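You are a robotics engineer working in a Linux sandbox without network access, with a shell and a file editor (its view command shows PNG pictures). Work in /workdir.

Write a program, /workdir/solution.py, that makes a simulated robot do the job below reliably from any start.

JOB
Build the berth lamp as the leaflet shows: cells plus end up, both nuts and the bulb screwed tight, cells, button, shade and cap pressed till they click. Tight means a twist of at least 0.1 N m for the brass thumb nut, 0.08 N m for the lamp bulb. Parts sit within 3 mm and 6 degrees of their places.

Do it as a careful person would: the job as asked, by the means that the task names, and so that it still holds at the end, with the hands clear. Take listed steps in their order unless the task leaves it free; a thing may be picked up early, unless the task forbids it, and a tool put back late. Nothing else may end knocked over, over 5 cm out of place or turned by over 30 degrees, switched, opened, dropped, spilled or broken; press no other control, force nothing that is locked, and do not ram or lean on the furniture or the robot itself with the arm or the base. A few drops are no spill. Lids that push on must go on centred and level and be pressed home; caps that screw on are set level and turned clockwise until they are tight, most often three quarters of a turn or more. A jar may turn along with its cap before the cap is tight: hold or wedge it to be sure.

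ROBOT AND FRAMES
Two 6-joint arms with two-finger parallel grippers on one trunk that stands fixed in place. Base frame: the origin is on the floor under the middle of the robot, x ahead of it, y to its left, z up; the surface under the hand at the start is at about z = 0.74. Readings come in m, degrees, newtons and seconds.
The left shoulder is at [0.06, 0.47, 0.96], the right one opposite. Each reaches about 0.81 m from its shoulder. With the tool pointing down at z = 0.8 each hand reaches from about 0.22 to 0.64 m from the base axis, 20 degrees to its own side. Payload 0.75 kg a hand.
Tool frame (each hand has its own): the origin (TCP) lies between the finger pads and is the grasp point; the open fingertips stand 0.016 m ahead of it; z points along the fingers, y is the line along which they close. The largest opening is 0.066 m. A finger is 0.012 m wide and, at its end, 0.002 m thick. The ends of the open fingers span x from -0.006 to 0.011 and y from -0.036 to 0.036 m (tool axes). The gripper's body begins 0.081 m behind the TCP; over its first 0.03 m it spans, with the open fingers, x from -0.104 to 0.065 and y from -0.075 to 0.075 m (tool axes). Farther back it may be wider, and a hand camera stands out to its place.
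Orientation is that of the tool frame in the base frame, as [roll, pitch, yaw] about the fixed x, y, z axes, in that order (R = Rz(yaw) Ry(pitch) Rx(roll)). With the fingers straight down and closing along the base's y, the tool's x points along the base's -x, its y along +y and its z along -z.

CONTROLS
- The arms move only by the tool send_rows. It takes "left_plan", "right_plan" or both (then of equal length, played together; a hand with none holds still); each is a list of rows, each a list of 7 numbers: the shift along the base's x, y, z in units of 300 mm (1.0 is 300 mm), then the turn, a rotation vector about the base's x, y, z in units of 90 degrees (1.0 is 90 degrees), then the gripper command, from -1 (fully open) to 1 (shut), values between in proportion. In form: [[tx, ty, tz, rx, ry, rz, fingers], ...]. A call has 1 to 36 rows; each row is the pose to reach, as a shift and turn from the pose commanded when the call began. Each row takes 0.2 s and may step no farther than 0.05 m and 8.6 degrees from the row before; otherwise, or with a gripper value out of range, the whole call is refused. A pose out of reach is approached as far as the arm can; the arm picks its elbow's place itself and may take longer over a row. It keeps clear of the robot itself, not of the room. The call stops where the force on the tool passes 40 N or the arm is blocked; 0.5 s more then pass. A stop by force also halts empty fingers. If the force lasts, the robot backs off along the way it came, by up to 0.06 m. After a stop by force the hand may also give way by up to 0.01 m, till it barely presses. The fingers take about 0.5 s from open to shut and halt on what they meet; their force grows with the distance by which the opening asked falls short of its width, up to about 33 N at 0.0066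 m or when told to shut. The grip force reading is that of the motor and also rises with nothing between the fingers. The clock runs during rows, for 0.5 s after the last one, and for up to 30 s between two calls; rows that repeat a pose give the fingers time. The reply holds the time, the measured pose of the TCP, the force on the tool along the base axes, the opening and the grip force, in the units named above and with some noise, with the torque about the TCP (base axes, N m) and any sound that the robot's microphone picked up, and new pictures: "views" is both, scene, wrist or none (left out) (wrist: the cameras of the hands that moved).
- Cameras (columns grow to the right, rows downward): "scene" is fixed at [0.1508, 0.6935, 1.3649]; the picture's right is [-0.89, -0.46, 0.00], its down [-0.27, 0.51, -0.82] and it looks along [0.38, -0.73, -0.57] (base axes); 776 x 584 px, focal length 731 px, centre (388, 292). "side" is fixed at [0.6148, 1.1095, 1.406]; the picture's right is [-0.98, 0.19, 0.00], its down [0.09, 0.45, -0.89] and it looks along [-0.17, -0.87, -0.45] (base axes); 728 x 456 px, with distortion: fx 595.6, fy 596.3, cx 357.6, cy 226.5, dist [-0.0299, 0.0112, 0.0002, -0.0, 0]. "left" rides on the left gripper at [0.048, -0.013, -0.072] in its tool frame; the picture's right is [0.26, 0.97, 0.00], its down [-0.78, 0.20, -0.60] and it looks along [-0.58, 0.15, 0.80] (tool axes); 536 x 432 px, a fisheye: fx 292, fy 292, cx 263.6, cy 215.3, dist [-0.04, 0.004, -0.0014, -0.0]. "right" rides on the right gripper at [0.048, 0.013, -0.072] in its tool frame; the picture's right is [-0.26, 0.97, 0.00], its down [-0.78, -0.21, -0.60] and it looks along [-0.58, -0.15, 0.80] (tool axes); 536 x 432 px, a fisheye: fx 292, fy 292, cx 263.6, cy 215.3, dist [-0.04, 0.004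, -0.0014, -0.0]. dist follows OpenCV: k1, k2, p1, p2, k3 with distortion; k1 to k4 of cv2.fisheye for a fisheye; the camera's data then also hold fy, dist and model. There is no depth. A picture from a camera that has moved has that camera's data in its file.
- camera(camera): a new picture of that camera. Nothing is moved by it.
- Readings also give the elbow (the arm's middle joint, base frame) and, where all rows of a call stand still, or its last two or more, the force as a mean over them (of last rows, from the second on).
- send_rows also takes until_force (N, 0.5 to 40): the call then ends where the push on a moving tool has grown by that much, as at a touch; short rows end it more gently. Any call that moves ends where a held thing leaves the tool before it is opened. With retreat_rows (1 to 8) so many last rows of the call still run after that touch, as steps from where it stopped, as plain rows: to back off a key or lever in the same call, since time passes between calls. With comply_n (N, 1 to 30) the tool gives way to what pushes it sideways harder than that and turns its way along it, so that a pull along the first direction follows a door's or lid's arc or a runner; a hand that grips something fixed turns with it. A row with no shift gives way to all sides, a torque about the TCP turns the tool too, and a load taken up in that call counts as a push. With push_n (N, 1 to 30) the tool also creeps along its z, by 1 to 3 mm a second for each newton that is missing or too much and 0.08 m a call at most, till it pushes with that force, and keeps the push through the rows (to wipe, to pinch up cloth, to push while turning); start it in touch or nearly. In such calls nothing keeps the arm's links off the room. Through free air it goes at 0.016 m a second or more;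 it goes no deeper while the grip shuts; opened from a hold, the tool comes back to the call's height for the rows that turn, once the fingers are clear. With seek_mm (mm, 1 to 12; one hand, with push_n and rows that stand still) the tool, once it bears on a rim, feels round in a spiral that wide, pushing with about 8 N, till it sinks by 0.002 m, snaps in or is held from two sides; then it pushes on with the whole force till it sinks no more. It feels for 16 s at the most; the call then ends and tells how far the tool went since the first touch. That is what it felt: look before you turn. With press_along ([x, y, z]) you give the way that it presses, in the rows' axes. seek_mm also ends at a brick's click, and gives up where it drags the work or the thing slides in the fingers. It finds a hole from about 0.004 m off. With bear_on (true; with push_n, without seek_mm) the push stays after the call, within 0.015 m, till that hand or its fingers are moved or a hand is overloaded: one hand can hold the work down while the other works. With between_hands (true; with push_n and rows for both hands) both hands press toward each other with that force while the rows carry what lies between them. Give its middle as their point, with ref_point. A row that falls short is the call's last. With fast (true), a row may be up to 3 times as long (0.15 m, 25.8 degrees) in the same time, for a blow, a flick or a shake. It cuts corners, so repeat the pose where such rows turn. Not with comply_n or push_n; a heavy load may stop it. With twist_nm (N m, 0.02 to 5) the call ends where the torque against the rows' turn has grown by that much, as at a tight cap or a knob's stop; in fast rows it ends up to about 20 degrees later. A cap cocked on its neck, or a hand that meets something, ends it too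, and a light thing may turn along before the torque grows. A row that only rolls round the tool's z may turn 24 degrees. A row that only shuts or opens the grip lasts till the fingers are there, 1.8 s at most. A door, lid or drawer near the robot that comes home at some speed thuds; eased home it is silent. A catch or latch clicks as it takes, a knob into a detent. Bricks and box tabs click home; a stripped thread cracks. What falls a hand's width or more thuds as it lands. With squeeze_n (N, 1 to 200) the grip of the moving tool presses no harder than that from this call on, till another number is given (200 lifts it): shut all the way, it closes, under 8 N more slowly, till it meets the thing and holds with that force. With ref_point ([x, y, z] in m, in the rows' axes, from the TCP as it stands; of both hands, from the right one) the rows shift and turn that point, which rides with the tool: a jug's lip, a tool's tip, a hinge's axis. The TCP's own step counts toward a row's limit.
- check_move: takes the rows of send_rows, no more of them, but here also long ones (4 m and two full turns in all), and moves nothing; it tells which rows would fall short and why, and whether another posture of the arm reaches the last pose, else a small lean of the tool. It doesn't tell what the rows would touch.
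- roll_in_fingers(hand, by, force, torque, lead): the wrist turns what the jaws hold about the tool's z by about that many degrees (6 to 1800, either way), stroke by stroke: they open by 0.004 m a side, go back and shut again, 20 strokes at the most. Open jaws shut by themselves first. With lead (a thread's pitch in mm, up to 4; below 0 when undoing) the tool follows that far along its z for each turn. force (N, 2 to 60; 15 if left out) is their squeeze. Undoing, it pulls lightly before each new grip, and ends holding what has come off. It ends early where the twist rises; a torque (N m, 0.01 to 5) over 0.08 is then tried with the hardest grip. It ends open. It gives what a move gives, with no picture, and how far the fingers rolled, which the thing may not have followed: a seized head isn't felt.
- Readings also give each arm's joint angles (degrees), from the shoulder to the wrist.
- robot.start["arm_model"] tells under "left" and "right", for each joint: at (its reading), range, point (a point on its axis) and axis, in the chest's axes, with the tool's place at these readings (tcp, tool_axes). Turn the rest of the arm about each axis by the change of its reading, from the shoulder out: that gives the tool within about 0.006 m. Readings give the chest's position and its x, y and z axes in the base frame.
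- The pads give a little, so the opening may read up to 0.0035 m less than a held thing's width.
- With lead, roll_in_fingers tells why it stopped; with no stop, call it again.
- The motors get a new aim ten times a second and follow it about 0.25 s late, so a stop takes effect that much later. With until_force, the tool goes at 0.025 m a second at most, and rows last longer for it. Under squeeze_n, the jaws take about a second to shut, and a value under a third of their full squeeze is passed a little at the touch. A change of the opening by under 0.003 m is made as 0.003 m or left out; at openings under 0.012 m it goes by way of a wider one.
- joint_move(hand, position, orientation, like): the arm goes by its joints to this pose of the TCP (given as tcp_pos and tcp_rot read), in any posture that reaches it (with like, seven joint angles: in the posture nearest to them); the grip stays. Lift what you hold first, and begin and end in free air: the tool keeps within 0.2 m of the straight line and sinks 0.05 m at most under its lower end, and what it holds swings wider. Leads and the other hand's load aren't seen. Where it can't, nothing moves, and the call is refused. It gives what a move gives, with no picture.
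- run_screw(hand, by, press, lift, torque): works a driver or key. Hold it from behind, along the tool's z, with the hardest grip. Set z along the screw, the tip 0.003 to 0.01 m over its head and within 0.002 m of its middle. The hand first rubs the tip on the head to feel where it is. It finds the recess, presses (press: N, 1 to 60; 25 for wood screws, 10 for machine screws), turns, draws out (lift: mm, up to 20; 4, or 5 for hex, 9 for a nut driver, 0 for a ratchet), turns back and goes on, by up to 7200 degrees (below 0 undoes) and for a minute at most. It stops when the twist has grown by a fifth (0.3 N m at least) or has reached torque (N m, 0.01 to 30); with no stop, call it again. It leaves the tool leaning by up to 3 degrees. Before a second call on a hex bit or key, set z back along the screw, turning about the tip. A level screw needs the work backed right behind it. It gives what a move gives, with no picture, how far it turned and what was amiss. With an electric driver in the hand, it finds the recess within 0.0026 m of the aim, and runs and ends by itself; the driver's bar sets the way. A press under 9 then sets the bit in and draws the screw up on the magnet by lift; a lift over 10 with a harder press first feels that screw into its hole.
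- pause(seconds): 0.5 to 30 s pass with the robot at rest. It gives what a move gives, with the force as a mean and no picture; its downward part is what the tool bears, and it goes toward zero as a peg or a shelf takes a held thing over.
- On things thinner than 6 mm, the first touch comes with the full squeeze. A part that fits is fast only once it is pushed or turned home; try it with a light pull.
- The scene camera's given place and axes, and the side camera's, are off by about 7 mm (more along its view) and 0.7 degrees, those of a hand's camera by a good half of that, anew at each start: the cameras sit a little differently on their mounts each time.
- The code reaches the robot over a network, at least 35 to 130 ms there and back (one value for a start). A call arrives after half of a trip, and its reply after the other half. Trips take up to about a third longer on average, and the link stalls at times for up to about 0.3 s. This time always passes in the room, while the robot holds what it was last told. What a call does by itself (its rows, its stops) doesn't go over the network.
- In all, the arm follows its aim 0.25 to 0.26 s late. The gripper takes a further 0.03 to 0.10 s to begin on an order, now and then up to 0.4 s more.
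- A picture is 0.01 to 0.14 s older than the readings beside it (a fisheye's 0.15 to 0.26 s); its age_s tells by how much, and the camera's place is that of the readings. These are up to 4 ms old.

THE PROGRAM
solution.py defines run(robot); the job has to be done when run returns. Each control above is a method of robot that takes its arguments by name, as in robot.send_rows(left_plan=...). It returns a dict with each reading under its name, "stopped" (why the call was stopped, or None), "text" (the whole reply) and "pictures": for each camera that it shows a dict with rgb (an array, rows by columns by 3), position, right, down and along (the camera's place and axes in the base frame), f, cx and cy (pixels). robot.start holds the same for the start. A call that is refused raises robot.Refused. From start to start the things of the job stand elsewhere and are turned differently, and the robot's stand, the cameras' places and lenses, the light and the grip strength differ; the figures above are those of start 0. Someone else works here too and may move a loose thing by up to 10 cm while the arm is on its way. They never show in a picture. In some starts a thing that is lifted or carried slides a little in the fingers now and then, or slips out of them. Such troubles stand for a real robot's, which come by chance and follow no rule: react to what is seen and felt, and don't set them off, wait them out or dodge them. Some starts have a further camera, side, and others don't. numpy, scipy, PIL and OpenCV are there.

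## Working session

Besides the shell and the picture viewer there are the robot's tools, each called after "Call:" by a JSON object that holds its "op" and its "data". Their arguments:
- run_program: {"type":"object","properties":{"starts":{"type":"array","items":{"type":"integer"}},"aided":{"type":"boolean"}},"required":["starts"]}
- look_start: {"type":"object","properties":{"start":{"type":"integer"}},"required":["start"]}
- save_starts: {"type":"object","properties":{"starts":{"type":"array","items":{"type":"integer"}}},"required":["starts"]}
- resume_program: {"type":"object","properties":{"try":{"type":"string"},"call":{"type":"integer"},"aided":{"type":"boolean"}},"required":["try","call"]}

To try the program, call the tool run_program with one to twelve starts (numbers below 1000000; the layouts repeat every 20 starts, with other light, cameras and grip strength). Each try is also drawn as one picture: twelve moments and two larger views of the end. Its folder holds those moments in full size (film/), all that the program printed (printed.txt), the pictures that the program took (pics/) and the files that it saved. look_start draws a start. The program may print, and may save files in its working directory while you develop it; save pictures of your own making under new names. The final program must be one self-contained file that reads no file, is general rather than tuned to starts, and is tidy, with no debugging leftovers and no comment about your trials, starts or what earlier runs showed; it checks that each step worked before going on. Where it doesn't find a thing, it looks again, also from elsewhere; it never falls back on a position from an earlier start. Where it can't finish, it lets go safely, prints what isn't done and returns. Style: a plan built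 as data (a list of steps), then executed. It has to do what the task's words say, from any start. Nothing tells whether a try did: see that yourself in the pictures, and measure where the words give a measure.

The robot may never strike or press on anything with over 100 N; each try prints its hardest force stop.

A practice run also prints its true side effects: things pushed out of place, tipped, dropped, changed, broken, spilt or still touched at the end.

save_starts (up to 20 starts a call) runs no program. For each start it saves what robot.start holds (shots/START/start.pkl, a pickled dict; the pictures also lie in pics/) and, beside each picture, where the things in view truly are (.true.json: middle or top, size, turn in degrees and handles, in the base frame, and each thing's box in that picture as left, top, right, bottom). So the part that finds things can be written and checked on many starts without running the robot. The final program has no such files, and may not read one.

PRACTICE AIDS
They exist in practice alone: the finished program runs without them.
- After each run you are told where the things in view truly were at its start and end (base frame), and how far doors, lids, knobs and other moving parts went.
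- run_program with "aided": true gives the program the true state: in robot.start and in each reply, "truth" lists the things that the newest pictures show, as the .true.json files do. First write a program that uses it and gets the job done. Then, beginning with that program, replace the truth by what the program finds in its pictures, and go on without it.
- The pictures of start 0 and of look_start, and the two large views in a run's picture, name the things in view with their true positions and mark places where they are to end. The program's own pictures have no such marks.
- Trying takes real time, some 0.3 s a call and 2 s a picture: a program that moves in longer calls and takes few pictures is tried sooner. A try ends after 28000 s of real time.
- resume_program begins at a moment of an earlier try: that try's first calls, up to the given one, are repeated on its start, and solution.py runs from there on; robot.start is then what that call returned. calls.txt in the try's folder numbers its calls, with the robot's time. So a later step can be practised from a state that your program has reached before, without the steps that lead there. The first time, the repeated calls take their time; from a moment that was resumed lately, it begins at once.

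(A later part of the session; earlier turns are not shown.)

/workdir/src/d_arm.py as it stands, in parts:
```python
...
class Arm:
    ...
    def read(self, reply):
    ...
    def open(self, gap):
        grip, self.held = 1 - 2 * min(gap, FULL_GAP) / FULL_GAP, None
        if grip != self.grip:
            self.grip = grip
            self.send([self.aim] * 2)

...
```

```bash
cd /workdir && cat src/z_dev.py exp/e10.py exp/e15.py tools/build.sh tools/ed.py tools/fake_hooks.py; grep -n "^def \|^class " src/a_geom.py src/c_view.py; sed -n '/^class Body/,/^def /p' src/a_geom.py
```

```text
# ---------------------------------------------------------------- dev harness
import pickle, time, os, traceback
np.set_printoptions(precision=2, suppress=True, linewidth=200)
U = np.repeat([MM, DEG], 3)


class Recorder:
    def __init__(s, robot):
        s.robot, s.start, s.Refused, s.n, s.log, s.t = robot, robot.start, robot.Refused, 0, [], robot.start['time_s']
        s.truth = robot.start.get('truth')

    def __getattr__(s, name):
        def call(**a):
            s.n += 1
            r = getattr(s.robot, name)(**a)
            s.t = r.get('time_s', s.t); s.truth = r.get('truth') or s.truth
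            s.log.append({**{k: v for k, v in r.items() if k not in ('pictures', 'truth')}, 'call': name, 'args': a, 'n': s.n})
            return r
        return call

    def __reduce__(s):
        return (int, (0,))


DETAIL = open('detail.txt', 'w')
def note(*a):
    print('[%d %.0fs]' % (REC.n, REC.t), *a, file=DETAIL, flush=True)
def say(*a):
    note(*a); print('[%d %.0fs]' % (REC.n, REC.t), *a)
def extras(r):
    return {k: v for k, v in r.items() if not k.startswith(('left_', 'right_', 'chest', 'left joints', 'right joints', 'truth', 'text', 'pictures', 'time_s', 'arm_model', 'stopped in')) and v is not None}
def show(arm, tag):
    note(tag, arm.side, 'tcp', arm.tool[:3, 3] / MM, 'F', np.array(arm.reply[arm.side + '_contact_force']), 'gap %.1f' % (arm.gap / MM), extras(arm.reply))

FITS = []
_finely = Fit.finely
def finely(s, *a, **k):
    _finely(s, *a, **k)
    v = s.views[-1]
    FITS.append(dict(n=REC.n, pose=v.pose, grey=v.grey, share=s.share, hits=s.hits, edges=s.edges,
                     bodies=[(b.solids, b.pose) for b in s.bodies], others=[(b.solids, b.pose) for b in s.others],
                     riders=[(b.solids, b.pose) for b in v.riders]))
    return s
Fit.finely = finely


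def plain(x):
    if isinstance(x, Solid):
        return {'class': type(x).__name__, **{k: plain(v) for k, v in vars(x).items()}}
    if isinstance(x, dict):
        return {k: plain(v) for k, v in x.items()}
    if isinstance(x, (list, tuple)):
        return type(x)(plain(v) for v in x)
    return x


import io
class Saver(pickle.Pickler):
    def persistent_id(s, o):
        if isinstance(o, Recorder): return 'REC'
        if isinstance(o, type) and globals().get(o.__name__) is o: return o.__name__
        return SHARED.get(id(o))
class Loader(pickle.Unpickler):
    def persistent_load(s, name): return REC if name == 'REC' else globals()[name]
SHARED = {id(v): k for k, v in list(globals().items()) if k.isupper() and (isinstance(v, list) and v and isinstance(v[0], Solid) or type(v).__name__ == 'Kind')}
def dump(o, name):
    with open(name, 'wb') as f: Saver(f).dump(o)
def checkpoint(bench, tag):
    dump(bench, 'state_%d.pkl' % REC.n); note('CHECKPOINT', tag)
def resume(path):
    bench = Loader(open(path, 'rb')).load(); REC.n = int(path.split('_')[-1][:-4])
    if 'pose' in vars(bench.board):
        for p in bench.parts + [bench.board, bench.table, bench.platform]: p.seat = vars(p).pop('pose'); p.carrier = None
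        bench.foot.solids = FOOT.solids
        for step in PLAN[:len(bench.built)]:
            p = Part(step.kind, bench.site(step) @ pose(step.home * EZ)); p.ride_on(bench.all_of(step.base)[0]); bench.parts.append(p)
        for a in bench.arms: a.as_taken = a.in_hand; a.roll = np.eye(6)[5] * a.chain.signs
    for a in bench.arms:
        if not hasattr(a, 'commanded'): a.lose_aim(); a.friction = Friction(); a.regain_aim()
    return bench
def true_things():
    T = {}
    for t in REC.truth or []: T[t['name'], tuple(t.get('centre', ()))] = t
    return [t for t in T.values() if 'yaw' in t]

MOVES = []
_learn = Friction.learn
def learn(s, aim, q, directions):
    MOVES.append((REC.n, id(s), aim, q, directions, s.state.copy(), aim - s.aim(q, directions))); _learn(s, aim, q, directions)
Friction.learn = learn

LOOKS = {}
_picture = Bench.picture
def picture(s, arm):
    f = io.BytesIO(); Saver(f).dump(s); LOOKS[REC.n + 1] = (f.getvalue(), arm.side, true_things())
    v = _picture(s, arm); v.n = REC.n; return v
Bench.picture = picture

_register = Bench.register
def register(s, view, *a):
    before = view.arm.tool; f = _register(s, view, *a)
    note('   look', view.arm.side, 'share %.2f' % f.share, 'board %d/%d lamp %d/%d' % (f.hits[0], f.edges[0], f.hits[1:].sum(), f.edges[1:].sum()), 'corr', difference(view.arm.tool, before) / U, *(['foot', s.foot.place / MM, '%.1f' % (azimuth(s.foot.pose[:3, 0]) / DEG)] if s.foot else []))
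    return f
Bench.register = register


_confirm = Bench.confirm
def confirm(s, part, view):
    before = part.pose; ok = _confirm(s, part, view); note('   confirm', ok, difference(part.pose, before) / U); return ok
Bench.confirm = confirm
_take_aim = Arm.take_aim
def take_aim(s, T, point, *a, **k):
    n = REC.n; ok = _take_aim(s, T, point, *a, **k)
    note('   aim', ok, 'tries', REC.n - n, difference(s.calibration.tool(s.lowered(point, apply(T, point)[2])) @ pose(point), T @ pose(point)) / U); return ok
Arm.take_aim = take_aim


_run = globals().get('experiment') or globals().get('run')
def run(robot):
    global REC
    REC = Recorder(robot); t0 = time.process_time()
    try:
        (globals().get('experiment') or _run)(REC)
    except Exception:
        print(traceback.format_exc()[-900:]); note(traceback.format_exc())
    finally:
        pickle.dump(REC.log, open('log.pkl', 'wb')); dump(FITS, 'fits.pkl'); dump(MOVES, 'moves.pkl'); dump(LOOKS, 'looks.pkl'); note('cpu', time.process_time() - t0)


def truth_of(name):
    T = true_things(); f = [t for t in T if t['name'] == 'lamp foot']
    if not f: return []
    R = about(2, (f[0]['yaw'] + 90) * DEG); o = np.array(f[0]['centre']) * 1000 + R @ [15, 0, -37]
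    return [(*((np.array(t['centre']) * 1000 - o) @ R).round().astype(int).tolist(), t['tilt'], int(t['yaw'])) for t in T if t['name'].endswith(name) and norm((np.array(t['centre']) * 1000 - o)[:2]) < 90]


def true_foot():
    return [(*(np.array(t['centre'][:2]) * 1000).round().astype(int).tolist(), int(t['yaw']) + 90, t['tilt']) for t in true_things() if t['name'] == 'lamp foot']

def experiment(robot):
    b = Builder(robot); b.get_ready()
    for _ in range(3):
        try: b.fetch_foot(); break
        except Failed as e: say('FAILED', e)
    checkpoint(b, 'foot')
    for step in PLAN[:8]:
        for _ in range(2):
            try: b.mount(step); break
            except Failed as e:
                say('FAILED', e)
                if any(a.held for a in b.arms) or 'click' in str(e): return
        else: return
        checkpoint(b, 'done ' + step.name)
    for a in b.arms: b.park(a)

def tr(name):
    T = {t['name']: t for t in true_things()}
    f, s = T.get('lamp foot'), T.get(name)
    return (f and (f['centre'], f['yaw']), s and (s['centre'], s['tilt']))

def experiment(robot):
    b = resume('/workdir/runs/019_start2/state_1143.pkl'); step = PLAN[8]
    arm = b.take(step); part = arm.held; other = next(a for a in b.arms if a is not arm)
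    checkpoint(b, 'taken shade')
    seat = inverse(b.site(step)) @ b.plan_put(arm, b.seats(step))[1]
    tool_at = lambda z: b.site(step) @ shifted(seat, (z - step.home) * EZ) @ inverse(arm.in_hand)
    b.travel(arm, tool_at(0.128))
    where = lambda: apply(inverse(b.site(step)), part.place) / MM
    b.check_load(arm)
    arm.go(tool_at(step.mouth + 0.04), 0.004)
    b.check_load(arm)
    arm.go(tool_at(step.mouth + 5 * MM), 0.004)
    b.check_load(arm)
    other.parked = False
    b.move(other, b.viewpoint(other, b.site(step)[:3, 3] + 0.03 * EZ, (-0.17, 0, 0.1)))
    def observe(tag):
        v = b.picture(other); foot = Part(FOOT, b.foot.pose); twin = Part(SHADE, part.pose)
        f = Fit([v], [b.board, foot, twin], {v: v.doubt, foot: sliding(2, 2), twin: spread(3, 1.5)}, [b.table, b.hand(arm)], 3.0).roughly().finely(lenience=LENIENCE)
        say(tag, 'believed', where(), 'tilt %.1f' % (part.tilt / DEG), 'observed', apply(inverse(foot.pose), twin.place) / MM, twin.pose[:2, 2] / DEG, f.hits, f.edges, truth_of('shade'))
    observe('hover')
    checkpoint(b, 'hover')
    for k in range(4):
        b.check_load(arm)
        point = arm.in_hand[:3, 3]
        arm.take_aim(tool_at(step.mouth), point, 0.6, 0.5, 4 * MM, 6)
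        observe('aimed')
        for depth in np.array([1, 3, 5]) * MM:
            if b.height(step, part) > step.mouth + 1.5 * MM:
                arm.follow([arm.lowered(point, b.site(step)[2, 3] + step.mouth - depth)], free=False)
        for n, _ in enumerate(arm.comb(point, b.site(step)[:3, 3], 2.5 * MM)):
            note('      at', where(), arm.reply.get('heard'))
            if where()[2] < step.mouth / MM - 2.5: break
        b.check_load(arm); observe('combed %d' % n)
        arm.go(tool_at(step.mouth + 5 * MM), 0.003, free=False)
#!/bin/bash
# build.sh            -> final program ; build.sh dev [exp.py] -> with the dev harness
cd /workdir
F="src/a_geom.py src/b_models.py src/palette.py src/c_view.py src/d_arm.py src/e_bench.py $(ls src/[f-y]_*.py 2>/dev/null)"
if [ "$1" = dev ]; then cat $F src/z_dev.py $2 > solution.py; else cat $F > solution.py; fi
python -c "import ast;ast.parse(open('solution.py').read())"
import glob
def path(f): return glob.glob('/workdir/src/%s*.py'%f)[0]
def sub(f,a,b,c=1):
    f=path(f); s=open(f).read(); assert a in s,(f,a); open(f,'w').write(s.replace(a,b,c))
def between(f,a,b,new):
    """replaces from the start of a up to (not including) b"""
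    f=path(f); s=open(f).read(); i=s.index(a); j=s.index(b,i) if b else len(s); open(f,'w').write(s[:i]+new+s[j:])
def _release(s,A,p):
    if p.fixed is not None: return
    if p.kind is FOOT:
        p.pose=pose([*p.place[:2],s.floor(p.place)],about(2,azimuth(p.pose[:3,0]))); return
    R=p.pose[:3,:3]; t=p.tilt; z=R[:,2]
    goal=EZ if t<.6 else -EZ if t>2.5 else unit(z*[1,1,0])
    if norm((p.middle-s.foot.place)[:2])<.09:
        l=apply(inverse(s.foot.pose),p.place); c=min(SITES,key=lambda c:norm(c-l[:2])); p.pose=s.foot.pose@pose([*c,SEAT[p.kind.name]*MM],about(2,0 if p.kind.is_round else np.round(azimuth((inverse(s.foot.pose)@p.pose)[:3,0])/np.pi)*np.pi)); p.fixed=1; return
    p.pose=p.kind.resting(turn_onto(z,goal)@R,*p.middle[:2],s.floor(p.middle))
SEAT={'cell':8.3,'contact plate':58.8,'thumb nut':61.6,'lamp bulb':64.3,'button':17.5,'lamp shade':18,'shade cap':129}
def _contact(s,A):
    p=A.part
    if p is s.foot:
        T=A.true.tool(A.q); A.hold=inverse(T)@pose(apply(T,TIP)-22.6*MM*EZ)
    elif p is not None and p.fixed is None:
        for _ in range(3):
            T=A.true.tool(A.q); l=apply(inverse(s.foot.pose),(T@A.hold)[:3,3]); d=SEAT[p.kind.name]*MM-l[2]
            if norm(l[:2])<.08 and d>0:
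                A.q=A.q+np.linalg.solve(A.chain.rates(A.q),np.r_[-.5*(l[:2]-min(SITES,key=lambda c:norm(c-l[:2]))),d,0,0,0])
                if d>.009 and not getattr(p,'clicked',0): p.clicked=1; s.sounds.append('snap')
SITES=np.array([*WELLS,*POSTS,PIN])*MM
HOOKS.update(release=_release,contact=_contact)
src/a_geom.py:22:def unit(v):
src/a_geom.py:27:def norm(v):
src/a_geom.py:31:def turn(vector):
src/a_geom.py:35:def turn_vector(matrix):
src/a_geom.py:43:def turn_onto(a, b):
src/a_geom.py:52:def angle_between(a, b):
src/a_geom.py:56:def wrap(angle):
src/a_geom.py:60:def heading(angle):
src/a_geom.py:64:def azimuth(v):
src/a_geom.py:68:def about(axis, angles):
src/a_geom.py:79:def pose(position=(0, 0, 0), rotation=np.eye(3)):
src/a_geom.py:85:def inverse(T):
src/a_geom.py:89:def apply(T, points):
src/a_geom.py:93:def shifted(T, by):
src/a_geom.py:97:def nudged(T, step):
src/a_geom.py:105:def difference(A, B):
src/a_geom.py:110:def spread(shift, angle, axes=np.eye(3)):
src/a_geom.py:116:def hinged(covariance, lever):
src/a_geom.py:128:def slab_span(origin, direction, low, high):
src/a_geom.py:134:class Solid:
src/a_geom.py:141:class Lathe(Solid):
src/a_geom.py:212:def line_points(a, b, spacing, keep):
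src/a_geom.py:218:class Hull(Solid):
src/a_geom.py:260:def rod(radius, low, high, colour, at=(0, 0), bores=()):
src/a_geom.py:264:def prism(outline, low, high, colour, bores=()):
src/a_geom.py:268:def block(length, width, low, high, colour, at=(0, 0), bores=()):
src/a_geom.py:273:def solid_edges(solids, eye, spacing):
src/a_geom.py:284:def cast(bodies, eye, rays):
src/a_geom.py:310:class Body:
src/a_geom.py:348:def skin(solids, spacing):
src/c_view.py:5:def colour_features(rgb):
src/c_view.py:11:def palette_table():
src/c_view.py:26:class View:
src/c_view.py:105:class Outline:
src/c_view.py:189:class Fit:
class Body:
    """Solids at a pose. A body that has a carrier moves with it, and its seat is its pose on that."""

    def __init__(self, solids, at):
        self.solids, self.seat, self.carrier = solids, at, None

    @property
    def pose(self):
        return self.carrier.pose @ self.seat if self.carrier else self.seat

    @pose.setter
    def pose(self, T):
        self.seat = inverse(self.carrier.pose) @ T if self.carrier else T

    def ride_on(self, carrier):
        T, self.carrier = self.pose, carrier
        self.pose = T

    def moves_with(self, other):
        return self is other or bool(self.carrier) and self.carrier.moves_with(other)

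    @property
    def place(self):
        return self.pose[:3, 3]

    def distance(self, points, limit):
        """How far points lie from the body, as far as that is under limit."""
        local, least = apply(inverse(self.pose), points), np.full(len(points), limit)
        for solid in self.solids:
            near = np.flatnonzero(((local - solid.centre) ** 2).sum(1) < (solid.reach + limit) ** 2)
            if len(near):
                distance = solid.distance(local[near])
                for bore in solid.bores:
                    distance = np.maximum(distance, bore.profile[0, 0] - np.hypot(*(local[near] - bore.at)[:, :2].T))
                least[near] = np.minimum(least[near], distance)
        return least


def skin(solids, spacing):
```

```bash
cd /workdir && cat src/c_view.py; sed -n 1,22p src/a_geom.py; cat src/palette.py | head -8 | cut -c1-200
```

```text
# ---------------------------------------------------------------- pictures

def colour_features(rgb):
    """Red and blue against green, and brightness against the board's grey, all as logarithms."""
    logs = np.log(np.maximum(rgb, 0) + 0.06)
    return np.stack([logs[..., 0] - logs[..., 1], logs[..., 2] - logs[..., 1], logs.max(-1)], -1)


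def palette_table():
    """How well each of 64 by 64 by 64 white-balanced colours suits each material, and then its absence (0 to 1)."""
    levels = (np.arange(64, dtype=np.float32) / 44) ** 2
    features = colour_features(np.stack(np.meshgrid(levels, levels, levels, indexing='ij'), -1).reshape(-1, 3))
    odds = np.zeros((ANY + 1, len(features)), np.float32)
    for colour, middle, scatter in PALETTE:
        away = (((features - np.float32(middle)) / np.float32(scatter)) ** 2).sum(1)
        np.maximum(odds[colour], 1 / (1 + (away / 7) ** 3), out=odds[colour])
    odds[ANY] = 1
    return np.vstack([odds, 1 - odds])


ODDS, ALL_BUT = palette_table(), ANY + 1


class View:
    """One picture with its lens and the camera's pose."""

    def __init__(self, picture, grey=None):
        self.rgb = np.asarray(picture['rgb'], np.float32)
        self.size = np.array(self.rgb.shape[1::-1])
        self.focal = np.array([picture['f'], picture.get('fy', picture['f'])])
        self.middle = np.array([picture['cx'], picture['cy']])
        self.fisheye = picture.get('model') == 'fisheye'
        self.bend = np.asarray(picture.get('dist', [0, 0]), float)[:4 if self.fisheye else 2]
        axes = np.array([picture['right'], picture['down'], picture['along']]).T
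        self.pose = pose(picture['position'], Rotation.from_matrix(axes).as_matrix())
        self.riders = []
        self.balance(np.array([1, 1.03, 1]) * (135 if self.fisheye else 112) if grey is None else grey)

    def balance(self, grey):
        self.grey = np.asarray(grey, np.float32)
        self.image = cv2.GaussianBlur(self.rgb, (0, 0), 0.6) / self.grey
        levels = np.minimum(np.sqrt(self.image) * 44 + 0.5, 63).astype(np.int32)
        self.codes = levels[..., 0] << 12 | levels[..., 1] << 6 | levels[..., 2]

    def grid(self, pitch):
        pixels = np.mgrid[pitch // 2:self.size[0]:pitch, pitch // 2:self.size[1]:pitch].reshape(2, -1).T
        return pixels[self.shows(pixels)]

    def rebalance(self, bodies):
        """Sets the white balance by where the board's top and the table should show."""
        pixels = self.grid(14)
        colours = self.cast(bodies, pixels)[1]
        greys = self.rgb[pixels[:, 1], pixels[:, 0]] / np.where((colours == MAT)[:, None], MAT_TO_GREY, 1) + 1
        away = np.abs(colour_features(greys / self.grey) * [1, 1, 0.25]).max(1)
        usable = np.isin(colours, (GREY, MAT)) & (away < 0.15)
        if usable.sum() > 20:
            greys = greys[usable]
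            self.balance(np.median(greys / greys[:, 1:2], 0) * np.median(greys[:, 1]))

    @property
    def eye(self):
        return self.pose[:3, 3]

    def stretch(self, r):
        return 1 + sum(k * r ** (2 * i + 2) for i, k in enumerate(self.bend))

    def project(self, points):
        local = apply(inverse(self.pose), points)
        off = np.hypot(local[..., 0], local[..., 1]) + 1e-12
        angle = np.minimum(np.arctan2(off, local[..., 2]), 1.4 if self.fisheye else 1.0)
        r = angle if self.fisheye else np.tan(angle)
        return local[..., :2] * (r * self.stretch(r) / off)[..., None] * self.focal + self.middle

    def rays(self, pixels):
        flat = (np.asarray(pixels, float) - self.middle) / self.focal
        r = seen = np.linalg.norm(flat, axis=-1, keepdims=True) + 1e-12
        for _ in range(6):
            r = seen / self.stretch(r)
        angle = r if self.fisheye else np.arctan(r)
        return np.concatenate([flat / seen * np.sin(angle), np.cos(angle)], -1) @ self.pose[:3, :3].T

    def on_level(self, pixels, z):
        """Where the rays of these pixels pass the height z."""
        rays = self.rays(pixels)
        return self.eye + rays * ((z - self.eye[2]) / np.minimum(rays[..., 2:], -1e-3))

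    def shows(self, pixels, margin=3):
        inside = ((pixels >= margin) & (pixels <= self.size - 1 - margin)).all(-1)
        if self.fisheye:
            inside &= np.linalg.norm(pixels - self.middle, axis=-1) < 1.05 * self.focal[0] - margin
        return inside

    def suits(self, pixels, colours):
        """How well the picture suits these materials at these pixels."""
        x, y = (np.clip(np.rint(pixels[..., k]), 0, self.size[k] - 1).astype(int) for k in (0, 1))
        return ODDS[colours, self.codes[y, x]]

    def cast(self, bodies, pixels):
        riders = [Body(rider.solids, self.pose @ rider.pose) for rider in self.riders]
        return cast(list(bodies) + riders, self.eye, self.rays(pixels))


class Outline:
    """The edges of some bodies that a view should show, and the materials on their two sides."""

    SIDE = 1.3

    def __init__(self, view, bodies, others=(), spacing=6.0):
        self.view, self.bodies = view, bodies
        found = []
        for number, body in enumerate(bodies):
            eye = apply(inverse(body.pose), view.eye)
            nearest = max(min(norm(s.centre - eye) for s in body.solids), 0.05)
            p, t, keep, solid = solid_edges(body.solids, eye, max(spacing * nearest / view.focal[0], 1.2 * MM))
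            found.append((apply(body.pose, p[keep]), t[keep] @ body.pose[:3, :3].T, np.full(keep.sum(), number),
                          solid[keep]))
        points, tangents, owner, solid = (np.concatenate(column) for column in zip(*found))
        pixels = view.project(points)
        along = view.project(points + 1e-4 * tangents) - pixels
        keep = view.shows(pixels, 4)
        points, pixels, owner, solid = points[keep], pixels[keep], owner[keep], solid[keep]
        normals = unit(along[keep]) @ np.array([[0, 1], [-1, 0]])
        distance = np.linalg.norm(points - view.eye, axis=1)
        sides = np.concatenate([pixels - self.SIDE * normals, pixels + self.SIDE * normals])
        depth, colour, upward, met, which = (a.reshape(2, -1) for a in view.cast([*bodies, *others], sides))
        behind = depth > distance - 1.5 * MM - 4 * distance / view.focal[0]
        own = (which == solid) & (met == owner)
        seen = own.any(0) & (own | behind).all(0) & behind.any(0) & ~((colour == ANY) & (met >= 0)).any(0)
        colour = np.where(met < 0, ALL_BUT + colour[::-1], colour)
        rise = np.where(colour[0] == colour[1], np.round(upward[1] - upward[0]), 0)
        keep = seen & ((colour[0] != colour[1]) | (rise != 0))
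        self.owner, self.normals = owner[keep], normals[keep]
        self.colours, self.rise = colour[:, keep], np.sign(rise[keep])
        self.local = points[keep]
        for number, body in enumerate(bodies):
            self.local[self.owner == number] = apply(inverse(body.pose), self.local[self.owner == number])

    def keep(self, index):
        self.owner, self.normals, self.rise = self.owner[index], self.normals[index], self.rise[index]
        self.local, self.colours = self.local[index], self.colours[:, index]

    def points(self):
        poses = np.array([body.pose for body in self.bodies])[self.owner]
        return np.einsum('nij,nj->ni', poses[:, :3, :3], self.local) + poses[:, :3, 3]

    def linearise(self, movers):
        """The edge pixels, and how they move (x, y by 6 numbers a mover) as the movers are nudged."""
        points = self.points()
        pixels = self.view.project(points)
        slope = np.stack([self.view.project(points + 1e-5 * axis) - pixels for axis in np.eye(3)], -1) / 1e-5
        rates = np.zeros((len(points), 2, 6 * len(movers)))
        for k, mover in enumerate(movers):
            share = -np.ones(len(points)) if mover is self.view else np.array(
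                [body.moves_with(mover) for body in self.bodies], float)[self.owner]
            lever = (points - mover.pose[:3, 3])[:, None]
            rates[:, :, 6 * k:6 * k + 6] = share[:, None, None] * np.concatenate([slope, np.cross(lever, slope)], -1)
        return pixels, rates

    def agreement(self, pixels, side):
        """How well the materials beside these pixels suit the edges."""
        before = self.view.suits(pixels - side * self.normals, self.colours[0])
        return before * self.view.suits(pixels + side * self.normals, self.colours[1])

    def search(self, pixels, reach, lenience=0.0):
        """Looks across each edge for the step between its materials: its offset and a trust in it.

        A step between other colours gets the share lenience of the trust.
        """
        steps = np.arange(-reach - 2, reach + 2.01, 0.5)
        line = (pixels + steps[:, None, None] * self.normals).astype(np.float32)
        rgb = cv2.remap(self.view.image, line[..., 0], line[..., 1], cv2.INTER_LINEAR, borderMode=cv2.BORDER_REPLICATE)
        change = rgb[5:-3] - rgb[3:-5]
        slope = np.linalg.norm(change, axis=-1)
        contrast = slope / (0.15 + rgb[4:-4].max(-1))
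        suits = self.view.suits(line[:-8], self.colours[0]) * self.view.suits(line[8:], self.colours[1])
        suits = np.maximum(suits, lenience) * (change.sum(-1) * self.rise >= 0)
        peak = (slope >= np.roll(slope, 1, 0)) & (slope >= np.roll(slope, -1, 0))
        peak[[0, -1]] = False
        trust = peak * suits * contrast ** 2 / (contrast ** 2 + 0.06 ** 2)
        best = (trust * np.sqrt(contrast) / (1 + (steps[4:-4, None] / reach) ** 2)).argmax(0)
        best, column = np.clip(best, 1, len(slope) - 2), np.arange(len(pixels))
        a, b, c = (slope[best + k, column] for k in (-1, 0, 1))
        fine = np.clip(0.5 * (a - c) / np.minimum(a - 2 * b + c, -1e-6), -0.5, 0.5)
        return steps[4:-4][best] + 0.5 * fine, trust[best, column]


class Fit:
    """Nudges cameras and bodies till the bodies' edges lie on the pictures' edges.

    free maps each view or body that may move to the covariance of its pose.
    """

    EDGE_NOISE = 1.2

    def __init__(self, views, bodies, free, others=(), spacing=6.0):
        self.views, self.bodies, self.others, self.spacing = views, bodies, others, spacing
        self.movers = list(free)
        self.first = [mover.pose.copy() for mover in self.movers]
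        self.prior = np.zeros((6 * len(free),) * 2)
        for k, covariance in enumerate(free.values()):
            self.prior[6 * k:6 * k + 6, 6 * k:6 * k + 6] = covariance + 1e-12 * np.eye(6)
        self.evidence = np.zeros_like(self.prior)
        self.hits, self.edges = np.zeros(len(bodies)), np.zeros(len(bodies))

    def outlines(self):
        outlines = [Outline(view, self.bodies, self.others, self.spacing) for view in self.views]
        return [outline for outline in outlines if len(outline.owner)]

    def offset(self):
        return np.concatenate([difference(m.pose, T) for m, T in zip(self.movers, self.first)])

    def nudge(self, step):
        for k, mover in enumerate(self.movers):
            mover.pose = nudged(mover.pose, step[6 * k:6 * k + 6])

    def move_to(self, poses):
        for mover, T in zip(self.movers, poses):
            mover.pose = T

    def undo(self):
        self.move_to(self.first)

    def roughly(self, draws=700, rounds=5):
        """Draws poses from the prior, and again around the best ones, by the materials alone."""
        random = np.random.default_rng(1)
        samples = []
        for outline in self.outlines():
            outline.keep(random.permutation(np.flatnonzero(outline.rise == 0))[:250])
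            samples.append((outline, *outline.linearise(self.movers)))
        if not sum(len(pixels) for _, pixels, _ in samples):
            return self
        root = np.linalg.cholesky(self.prior)
        elite = np.zeros((1, len(root)))
        for k in range(rounds):
            width = 1.2 * 0.5 ** k
            trials = elite[random.integers(len(elite), size=draws)] + width * random.normal(size=(draws, len(root)))
            trials = np.vstack([elite, trials])
            score = -0.3 * (trials ** 2).sum(1)
            for outline, pixels, rates in samples:
                moved = pixels + np.einsum('nij,mj->mni', rates @ root, trials, optimize=True)
                score += sum(outline.agreement(moved, side).sum(1) for side in (2, 2 + 8 * width / 1.2))
            elite = trials[np.argsort(-score)[:12]]
        self.nudge(root @ elite[0])
        return self

    def finely(self, reaches=(8, 5, 3, 2), lenience=0.0):
        for k, reach in enumerate(reaches):
            if k % 2 == 0 or k == len(reaches) - 1:
                outlines = self.outlines()
            found = []
            for outline in outlines:
                pixels, rates = outline.linearise(self.movers)
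                found.append((np.einsum('ni,nij->nj', outline.normals, rates),
                              *outline.search(pixels, reach, lenience), outline.owner))
            if not found:
                return self
            rows, offsets, trust, owner = map(np.concatenate, zip(*found))
            step, information = np.zeros(len(self.prior)), np.linalg.inv(self.prior)
            for scale in np.geomspace(reach, max(0.22 * reach, 0.5), 6):
                weight = trust / (1 + ((offsets - rows @ step) / scale) ** 2) ** 2
                self.evidence = (rows.T * weight) @ rows / self.EDGE_NOISE ** 2
                pull = (rows.T * weight) @ offsets / self.EDGE_NOISE ** 2 - information @ self.offset()
                step = np.linalg.solve(self.evidence + information, pull)
            self.nudge(step)
        good = (trust > 0.25) & (np.abs(offsets - rows @ step) < 1.0)
        self.hits = np.bincount(owner, good, len(self.bodies))
        self.edges = np.bincount(owner, minlength=len(self.bodies))
        return self

    @property
    def share(self):
        """The share of the edges that the pictures confirm."""
        return self.hits.sum() / max(self.edges.sum(), 10)

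    def covariance(self, mover):
        k = 6 * self.movers.index(mover)
        return np.linalg.inv(self.evidence + np.linalg.inv(self.prior))[k:k + 6, k:k + 6]
"""Builds the berth lamp with two arms, guided by pictures and by touch.

Every part has a solid model. Fitting the models' edges to the pictures tells where the
parts are, and also where the hands truly are, which the motors report only roughly.
"""
import copy
import itertools

import cv2
import numpy as np
from scipy.linalg import block_diag
from scipy.spatial import ConvexHull
from scipy.spatial.transform import Rotation

MM = 0.001
DEG = np.pi / 180
EX, EY, EZ = np.eye(3)


# ---------------------------------------------------------------- poses

def unit(v):

MAT_TO_GREY = np.array([0.64, 0.79, 0.62])
# Each material's shades: the middle and the scatter of its colour features.
PALETTE = [
    (GREY, (0.00, 0.00, -0.70), (0.040, 0.050, 0.20)), (GREY, (0.00, 0.00, -0.32), (0.031, 0.039, 0.24)),
    (GREY, (0.00, 0.00, 0.06), (0.031, 0.039, 0.24)), (MAT, (-0.15, -0.21, -1.00), (0.040, 0.045, 0.20)),
    (MAT, (-0.17, -0.22, -0.53), (0.031, 0.039, 0.24)), (MAT, (-0.19, -0.22, -0.16), (0.031, 0.039, 0.24)),
    (WOOD, (0.17, -0.55, -1.10), (0.060, 0.120, 0.24)), (WOOD, (0.23, -0.51, -0.54), (0.070, 0.150, 0.27)),
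```

```bash
cd /workdir && cat tools/fake.py; ls runs; cat runs/022_start2/printed.txt | tail -20
```

```text
"""Offline stand-in for the robot: for catching crashes and planner failures only."""
exec(open('/workdir/tools/lib.py').read())
import runpy, time
RGB={GREY:(135,139,135),MAT:(86,110,84),WOOD:(170,130,75),BLUE:(60,100,175),GREEN:(45,125,70),WHITE:(215,210,195),CREAM:(215,205,170),BRASS:(135,108,48),DARK:(32,33,30),STEEL:(118,114,102),HOLE:(30,28,22),ANY:(12,12,11)}
LUT=np.array([RGB[k] for k in range(12)],float)
NAMES = {'green cell': CELL, 'brass thumb nut': NUT, 'lamp bulb': BULB, 'dimmer button': BUTTON, 'shade cap': CAP, 'lamp shade': SHADE, 'contact plate': PLATE, 'lamp foot': FOOT}
class Refused(Exception): pass
class Fake:
    Refused=Refused
    def __init__(s,n,trouble=0):
        s.rng=np.random.default_rng(n); s.start=dict(start(n%20)); s.t=0; s.n=0; s.trouble=trouble
        T=truth(n%20 if n%20!=15 else 0); s.start['truth']=T
        c=[t for t in T if t['name']=='lamp foot'][0]['centre']; o=np.array([c[0]+.02+(.05 if n%20==15 else 0),c[1],.752])
        s.board=Body(BOARD.solids,pose(o)); s.table=Body([block(2000,2000,-10,0,MAT)],pose([.7,0,TABLE_Z])); s.parts=[]
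        for t in T:
            k=NAMES.get(t['name'])
            if not k: continue
            x,y,z=t['centre']; x+=(.05 if n%20==15 else 0)
            if k is FOOT: P=pose(o-.005*EX)
            elif k is PLATE: P=pose([x,y,.752],about(2,12*DEG))
            else:
                R=about(2,s.rng.uniform(0,6.28))@about(1,round(t['tilt']/90)*np.pi/2)
                P=k.resting(R,x,y,.755 if k is CELL and t['tilt']<10 else s.floor([x,y]))
            s.parts.append(Part(k,P))
        s.arms={}
        for p in s.parts:
            p.fixed=None
            if p.kind is BUTTON: p.solids=[rod(9.6,0,16,DARK,bores=[rod(3.5,0,11,ANY)])]
        for side in('left','right'):
            A=Arm(s,side); A.cmd=A.chain.forward(A.friction.aim(A.q)); A.true=copy.deepcopy(A.calibration); A.part=None; A.want=-1
            A.true.state=s.rng.multivariate_normal(np.zeros(30),A.true.covariance*.6); A.true.state[24:]=0; s.arms[side]=A
        s.foot=[p for p in s.parts if p.kind is FOOT][0]; s.sounds=[]
    def floor(s,p): return BOARD_Z if (np.abs(np.array(p[:2])-s.board.pose[:2,3])<BOARD_SIZE/2).all() else TABLE_Z
    def reply(s,**k):
        r={'time_s':s.t,'stopped':None,'text':' '.join(s.sounds),'pictures':{},'truth':s.start['truth'],**k}
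        if s.sounds: r['heard']=' '.join(s.sounds)
        s.sounds=[]
        for side,A in s.arms.items():
            T=A.chain.forward(A.q)
            r.update({side+'_tcp_pos':T[:3,3].round(4).tolist(),side+'_tcp_rot':Rotation.from_matrix(T[:3,:3]).as_euler('xyz',degrees=True).round(1).tolist(),side+'_joint angles':np.insert(A.q/DEG,2,0).round(1).tolist(),side+'_finger_gap':round(A.gap,4),side+'_contact_force':[0,0,0],side+'_torque':[0,0,s.rng.uniform(0,.08)+.17*(getattr(getattr(A,'part',None),'turned',0)>8)],side+'_grip_force':0})
        return r
    def step(s,A,grip):
        aim=A.chain.backward(A.cmd); lead=np.array([.2,1.3,.6,.15,.3,.25])*DEG
        rest=aim+Friction.SAG*gravity_load(aim); q=np.clip(A.q,rest-lead,rest+lead)
        A.q=q+(q!=A.q)*s.rng.normal(size=6)*Friction.SCATTER*.6
        if 'contact' in HOOKS: HOOKS['contact'](s,A)
        T=A.true.tool(A.q); want=(1-grip)/2*FULL_GAP
        if A.part is not None and want>A.gap+.002:
            p=A.part; A.part=None
            if 'release' in HOOKS: HOOKS['release'](s,A,p)
        if A.part is None and want<A.gap:
            for p in s.parts:
                pts=apply(inverse(T)@p.pose,skin(p.solids,3*MM)); pts=pts[(abs(pts[:,0]-.003)<.008)&(pts[:,2]>-.01)&(pts[:,2]<.0163)&(abs(pts[:,1])<A.gap/2+.001)]
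                if len(pts)>2 and np.ptp(pts[:,1])>want:
                    A.part=p; A.gap=np.ptp(pts[:,1]); A.hold=inverse(T)@p.pose
                    if p.fixed is None: A.hold[1,3]-=(pts[:,1].max()+pts[:,1].min())/2
                    break
        if A.part is None: A.gap=want
        elif A.part.fixed is None: A.part.pose=T@A.hold
        s.t+=.2
    def send_rows(s,left_plan=None,right_plan=None,views=None,**k):
        for side,plan in(('left',left_plan),('right',right_plan)):
            if plan is None: continue
            A=s.arms[side]; T0=A.cmd; assert 1<=len(plan)<=36
            for row in plan:
                T=nudged(T0,np.array(row[:6])*np.repeat([.3,90*DEG],3)); d=difference(T,A.cmd); assert norm(d[:3])<.0501 and norm(d[3:])<(24 if norm(d[:3])<1e-4 else 8.61)*DEG and abs(row[6])<=1,(d/U,row)
                A.cmd=T; s.step(A,row[6]); A.want=row[6]
                if A.part is not None and norm(d[:3])<.001 and norm((A.part.place-s.foot.place)[:2])<.05 and A.part.place[2]<.82: A.part.turned=getattr(A.part,'turned',0)+norm(d[3:])
        s.t+=.5; return s.reply()
    def joint_move(s,hand,position,orientation,like=None):
        A=s.arms[hand]; A.cmd=pose(position,Rotation.from_euler('xyz',orientation,degrees=True).as_matrix()); s.step(A,A.want); return s.reply()
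    def pause(s,seconds): s.t+=seconds; return s.reply()
    def roll_in_fingers(s,**k): return HOOKS['roll'](s,**k)
    def camera(s,camera):
        if camera=='scene': return {'pictures':{camera:s.start['pictures'][camera]}}
        A=s.arms[camera]; pic=dict(s.start['pictures'][camera]); v=View(pic); T=A.true.tool(A.q); v.pose=T@A.true.mount()
        px=np.mgrid[:432,:536][::-1].reshape(2,-1).T
        _,c,up,_,_=cast([s.table,s.board,*s.parts,Body(fingers(A.gap),T)],v.eye,v.rays(px))
        im=(LUT[c]*(0.8+0.2*np.clip(up,0,1))[:,None]).reshape(432,536,3)
        pic['rgb']=np.clip(cv2.GaussianBlur(im,(0,0),.7)+s.rng.normal(size=im.shape)*1.5,0,255).astype(np.uint8)
        s.n+=1; cv2.imwrite('last.png',pic['rgb'][:,:,::-1]); return {'pictures':{camera:pic}}
HOOKS={}
if os.path.exists('/workdir/tools/fake_hooks.py'): exec(open('/workdir/tools/fake_hooks.py').read())
if __name__=='__main__':
    n=int(sys.argv[1]); d='/workdir/out/fake%d'%n; os.makedirs(d,exist_ok=True); os.chdir(d); t=time.time()
    f=Fake(n,*map(float,sys.argv[2:])); runpy.run_path('/workdir/solution.py')['run'](f); print('fake time %.0f, pictures %d, real %.0f'%(f.t,f.n,time.time()-t))
002_start11
003_start1
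004_start1
005_start0
005_start9
006_start0
006_start1
006_start2
006_start3
007_start0
007_start1
008_start0
008_start1
008_start2
009_start11
009_start2
009_start23
009_start24
009_start25
009_start26
009_start33
009_start8
010_start11
010_start2
010_start23
010_start24
010_start25
010_start8
011_start0
011_start1
011_start2
011_start3
012_start0
012_start1
012_start2
013_start0
013_start1
013_start2
014_start2
015_start2
016_start2
017_start2
018_start2
019_start2
019_start3
019_start4
019_start5
019_start6
019_start7
020_start4
021_start4
022_start2
[1165 1844s] hover believed [-0.79  1.24 27.9 ] tilt 0.3 observed [-0.41  0.83 27.83] [ 0.49 -0.03] [317. 123.  89.] [368 148  89] [(-1, 0, 91, 0, -124)]
[1168 1846s] aimed believed [ 0.83  2.1  29.58] tilt 0.4 observed [ 1.15  2.26 29.72] [ 0.16 -0.07] [315. 121.  91.] [368 147  92] [(1, 2, 93, 0, -124)]
[1172 1849s] combed 0 believed [-0.37 -0.42 19.41] tilt 0.4 observed [ 0.08 -0.34 19.34] [0.23 0.49] [312. 152.  64.] [369 178  64] [(0, 0, 82, 0, -124)]
[1178 1855s] aimed believed [ 0.08  0.8  25.55] tilt 0.2 observed [ 0.37  0.23 25.28] [ 0.19 -0.02] [316. 123.  93.] [371 153  93] [(0, 0, 89, 0, -124)]
[1201 1899s] combed 19 believed [-1.9  -1.32 22.73] tilt 1.3 observed [-1.12 -0.82 22.31] [1.46 0.57] [313. 143.  91.] [370 173  94] [(1, 0, 86, 1, -125)]
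[1207 1905s] aimed believed [ 0.29  1.12 27.29] tilt 0.3 observed [ 0.87  1.23 27.07] [ 0.09 -0.08] [308. 123.  92.] [371 148  92] [(1, 2, 90, 0, -125)]
[1211 1908s] combed 0 believed [-0.73 -1.25 19.27] tilt 0.4 observed [-0.1  -0.76 18.9 ] [0.23 0.5 ] [310. 148.  66.] [370 179  66] [(0, 0, 83, 0, -125)]
[1215 1912s] aimed believed [ 0.03  1.2  26.84] tilt 0.2 observed [ 0.7   1.36 26.26] [0.16 0.  ] [316. 122.  92.] [371 153  92] [(1, 2, 90, 0, -125)]
[1220 1917s] combed 1 believed [-0.64 -1.62 19.97] tilt 0.5 observed [-0.06 -0.71 19.33] [-0.09  0.44] [312. 149.  64.] [370 180  64] [(0, 0, 83, 0, -125)]
```

```bash
cd /workdir && grep -h "tighten\|bulb seen\|nut seen\|sunk .*nut\|sunk bulb\|sunk contact\|sunk button" runs/019_start2/detail.txt | cut -c1-220; python - <<'E'
import re,glob,numpy as np
b=[];l=[]
for f in glob.glob('/workdir/runs/019_*/detail.txt'):
    for m in re.finditer(r'board (\d+)/(\d+) lamp (\d+)/(\d+)',open(f).read()):
        a=list(map(int,m.groups())); b.append(((a[0]+10)/(a[1]+10),a[1])); l.append(((a[2]+10)/(a[3]+10),a[3]))
b=np.array(b);l=np.array(l)
print(len(b),np.percentile(b[:,0],[0,1,5,25,50]),np.percentile(l[:,0],[0,1,5,25,50]),np.percentile(b[:,1],[1,5,25,50]))
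E
```

```text
[298 502s]    sunk contact plate [ 0.22 -0.93 58.89] in tool axes [-11.03  -0.96] [(0, -1, 68, 0, -89)]
[371 611s]    sunk left nut [-0.18  0.69 66.03] in tool axes [-0.26  0.71] [(0, 40, 79, 0, -174)]
[542 868s]    tighten [0.15 0.09 0.24 0.29 0.19 0.14] gap 16.8  [(1, 40, 74, 0, 175)] [(298, 24, -2, 0)]
[549 874s] left nut seen True 61.7 [(0, 41, 74, 0, 175)] [(298, 24, -2, 0)]
[618 987s]    sunk right nut [ 2.5  -1.97 73.16] in tool axes [ 1.15 -3.78] [(0, 41, 74, 0, 175), (2, -41, 85, 0, 122)]
[648 1025s]    sunk right nut [ 0.88 -2.22 73.39] in tool axes [ 2.15 -2.25] [(0, 41, 74, 0, 175), (1, -42, 85, 0, 123)]
[680 1066s]    sunk right nut [-0.18  0.16 66.9 ] in tool axes [0.41 0.24] [(0, 41, 74, 0, 175), (0, -39, 79, 0, 123)]
[859 1334s]    tighten [0.21 0.27 0.24 0.17 0.13 0.26] gap 16.5  [(0, 40, 74, 0, 176), (0, -40, 74, 0, 95)] [(299, 23, -1, 0)]
[866 1341s] right nut seen True 61.9 [(0, 41, 74, 0, 176), (-1, -40, 74, 0, 94)] [(299, 23, -2, 0)]
[928 1456s]    sunk bulb [-0.32  0.08 10.54] in tool axes [-0.13 -0.12] [(1, 0, 98, 0, -76)]
[1002 1565s]    tighten [0.34 0.5  0.4  0.41 0.47 0.39] gap 23.5  [(0, 0, 91, 0, 102)] [(299, 25, -3, 0)]
[1008 1571s] bulb seen True 4.8 [(0, -1, 91, 0, 102)] [(298, 25, -3, 0)]
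[1102 1747s]    sunk button [ 0.91  0.76 26.39] in tool axes [ 0.65 -0.97] [(-75, 1, 36, 2, 107)]
[1134 1789s]    sunk button [-0.56  0.72 17.62] in tool axes [-1.49 -0.88] [(-77, 1, 27, 4, 107)]
688 [0.23318386 0.35303929 0.5        0.69623447 0.79131693] [0.6006192  0.64487582 0.69990274 0.80445234 0.86417323] [  0.  28.  62. 140.]
```

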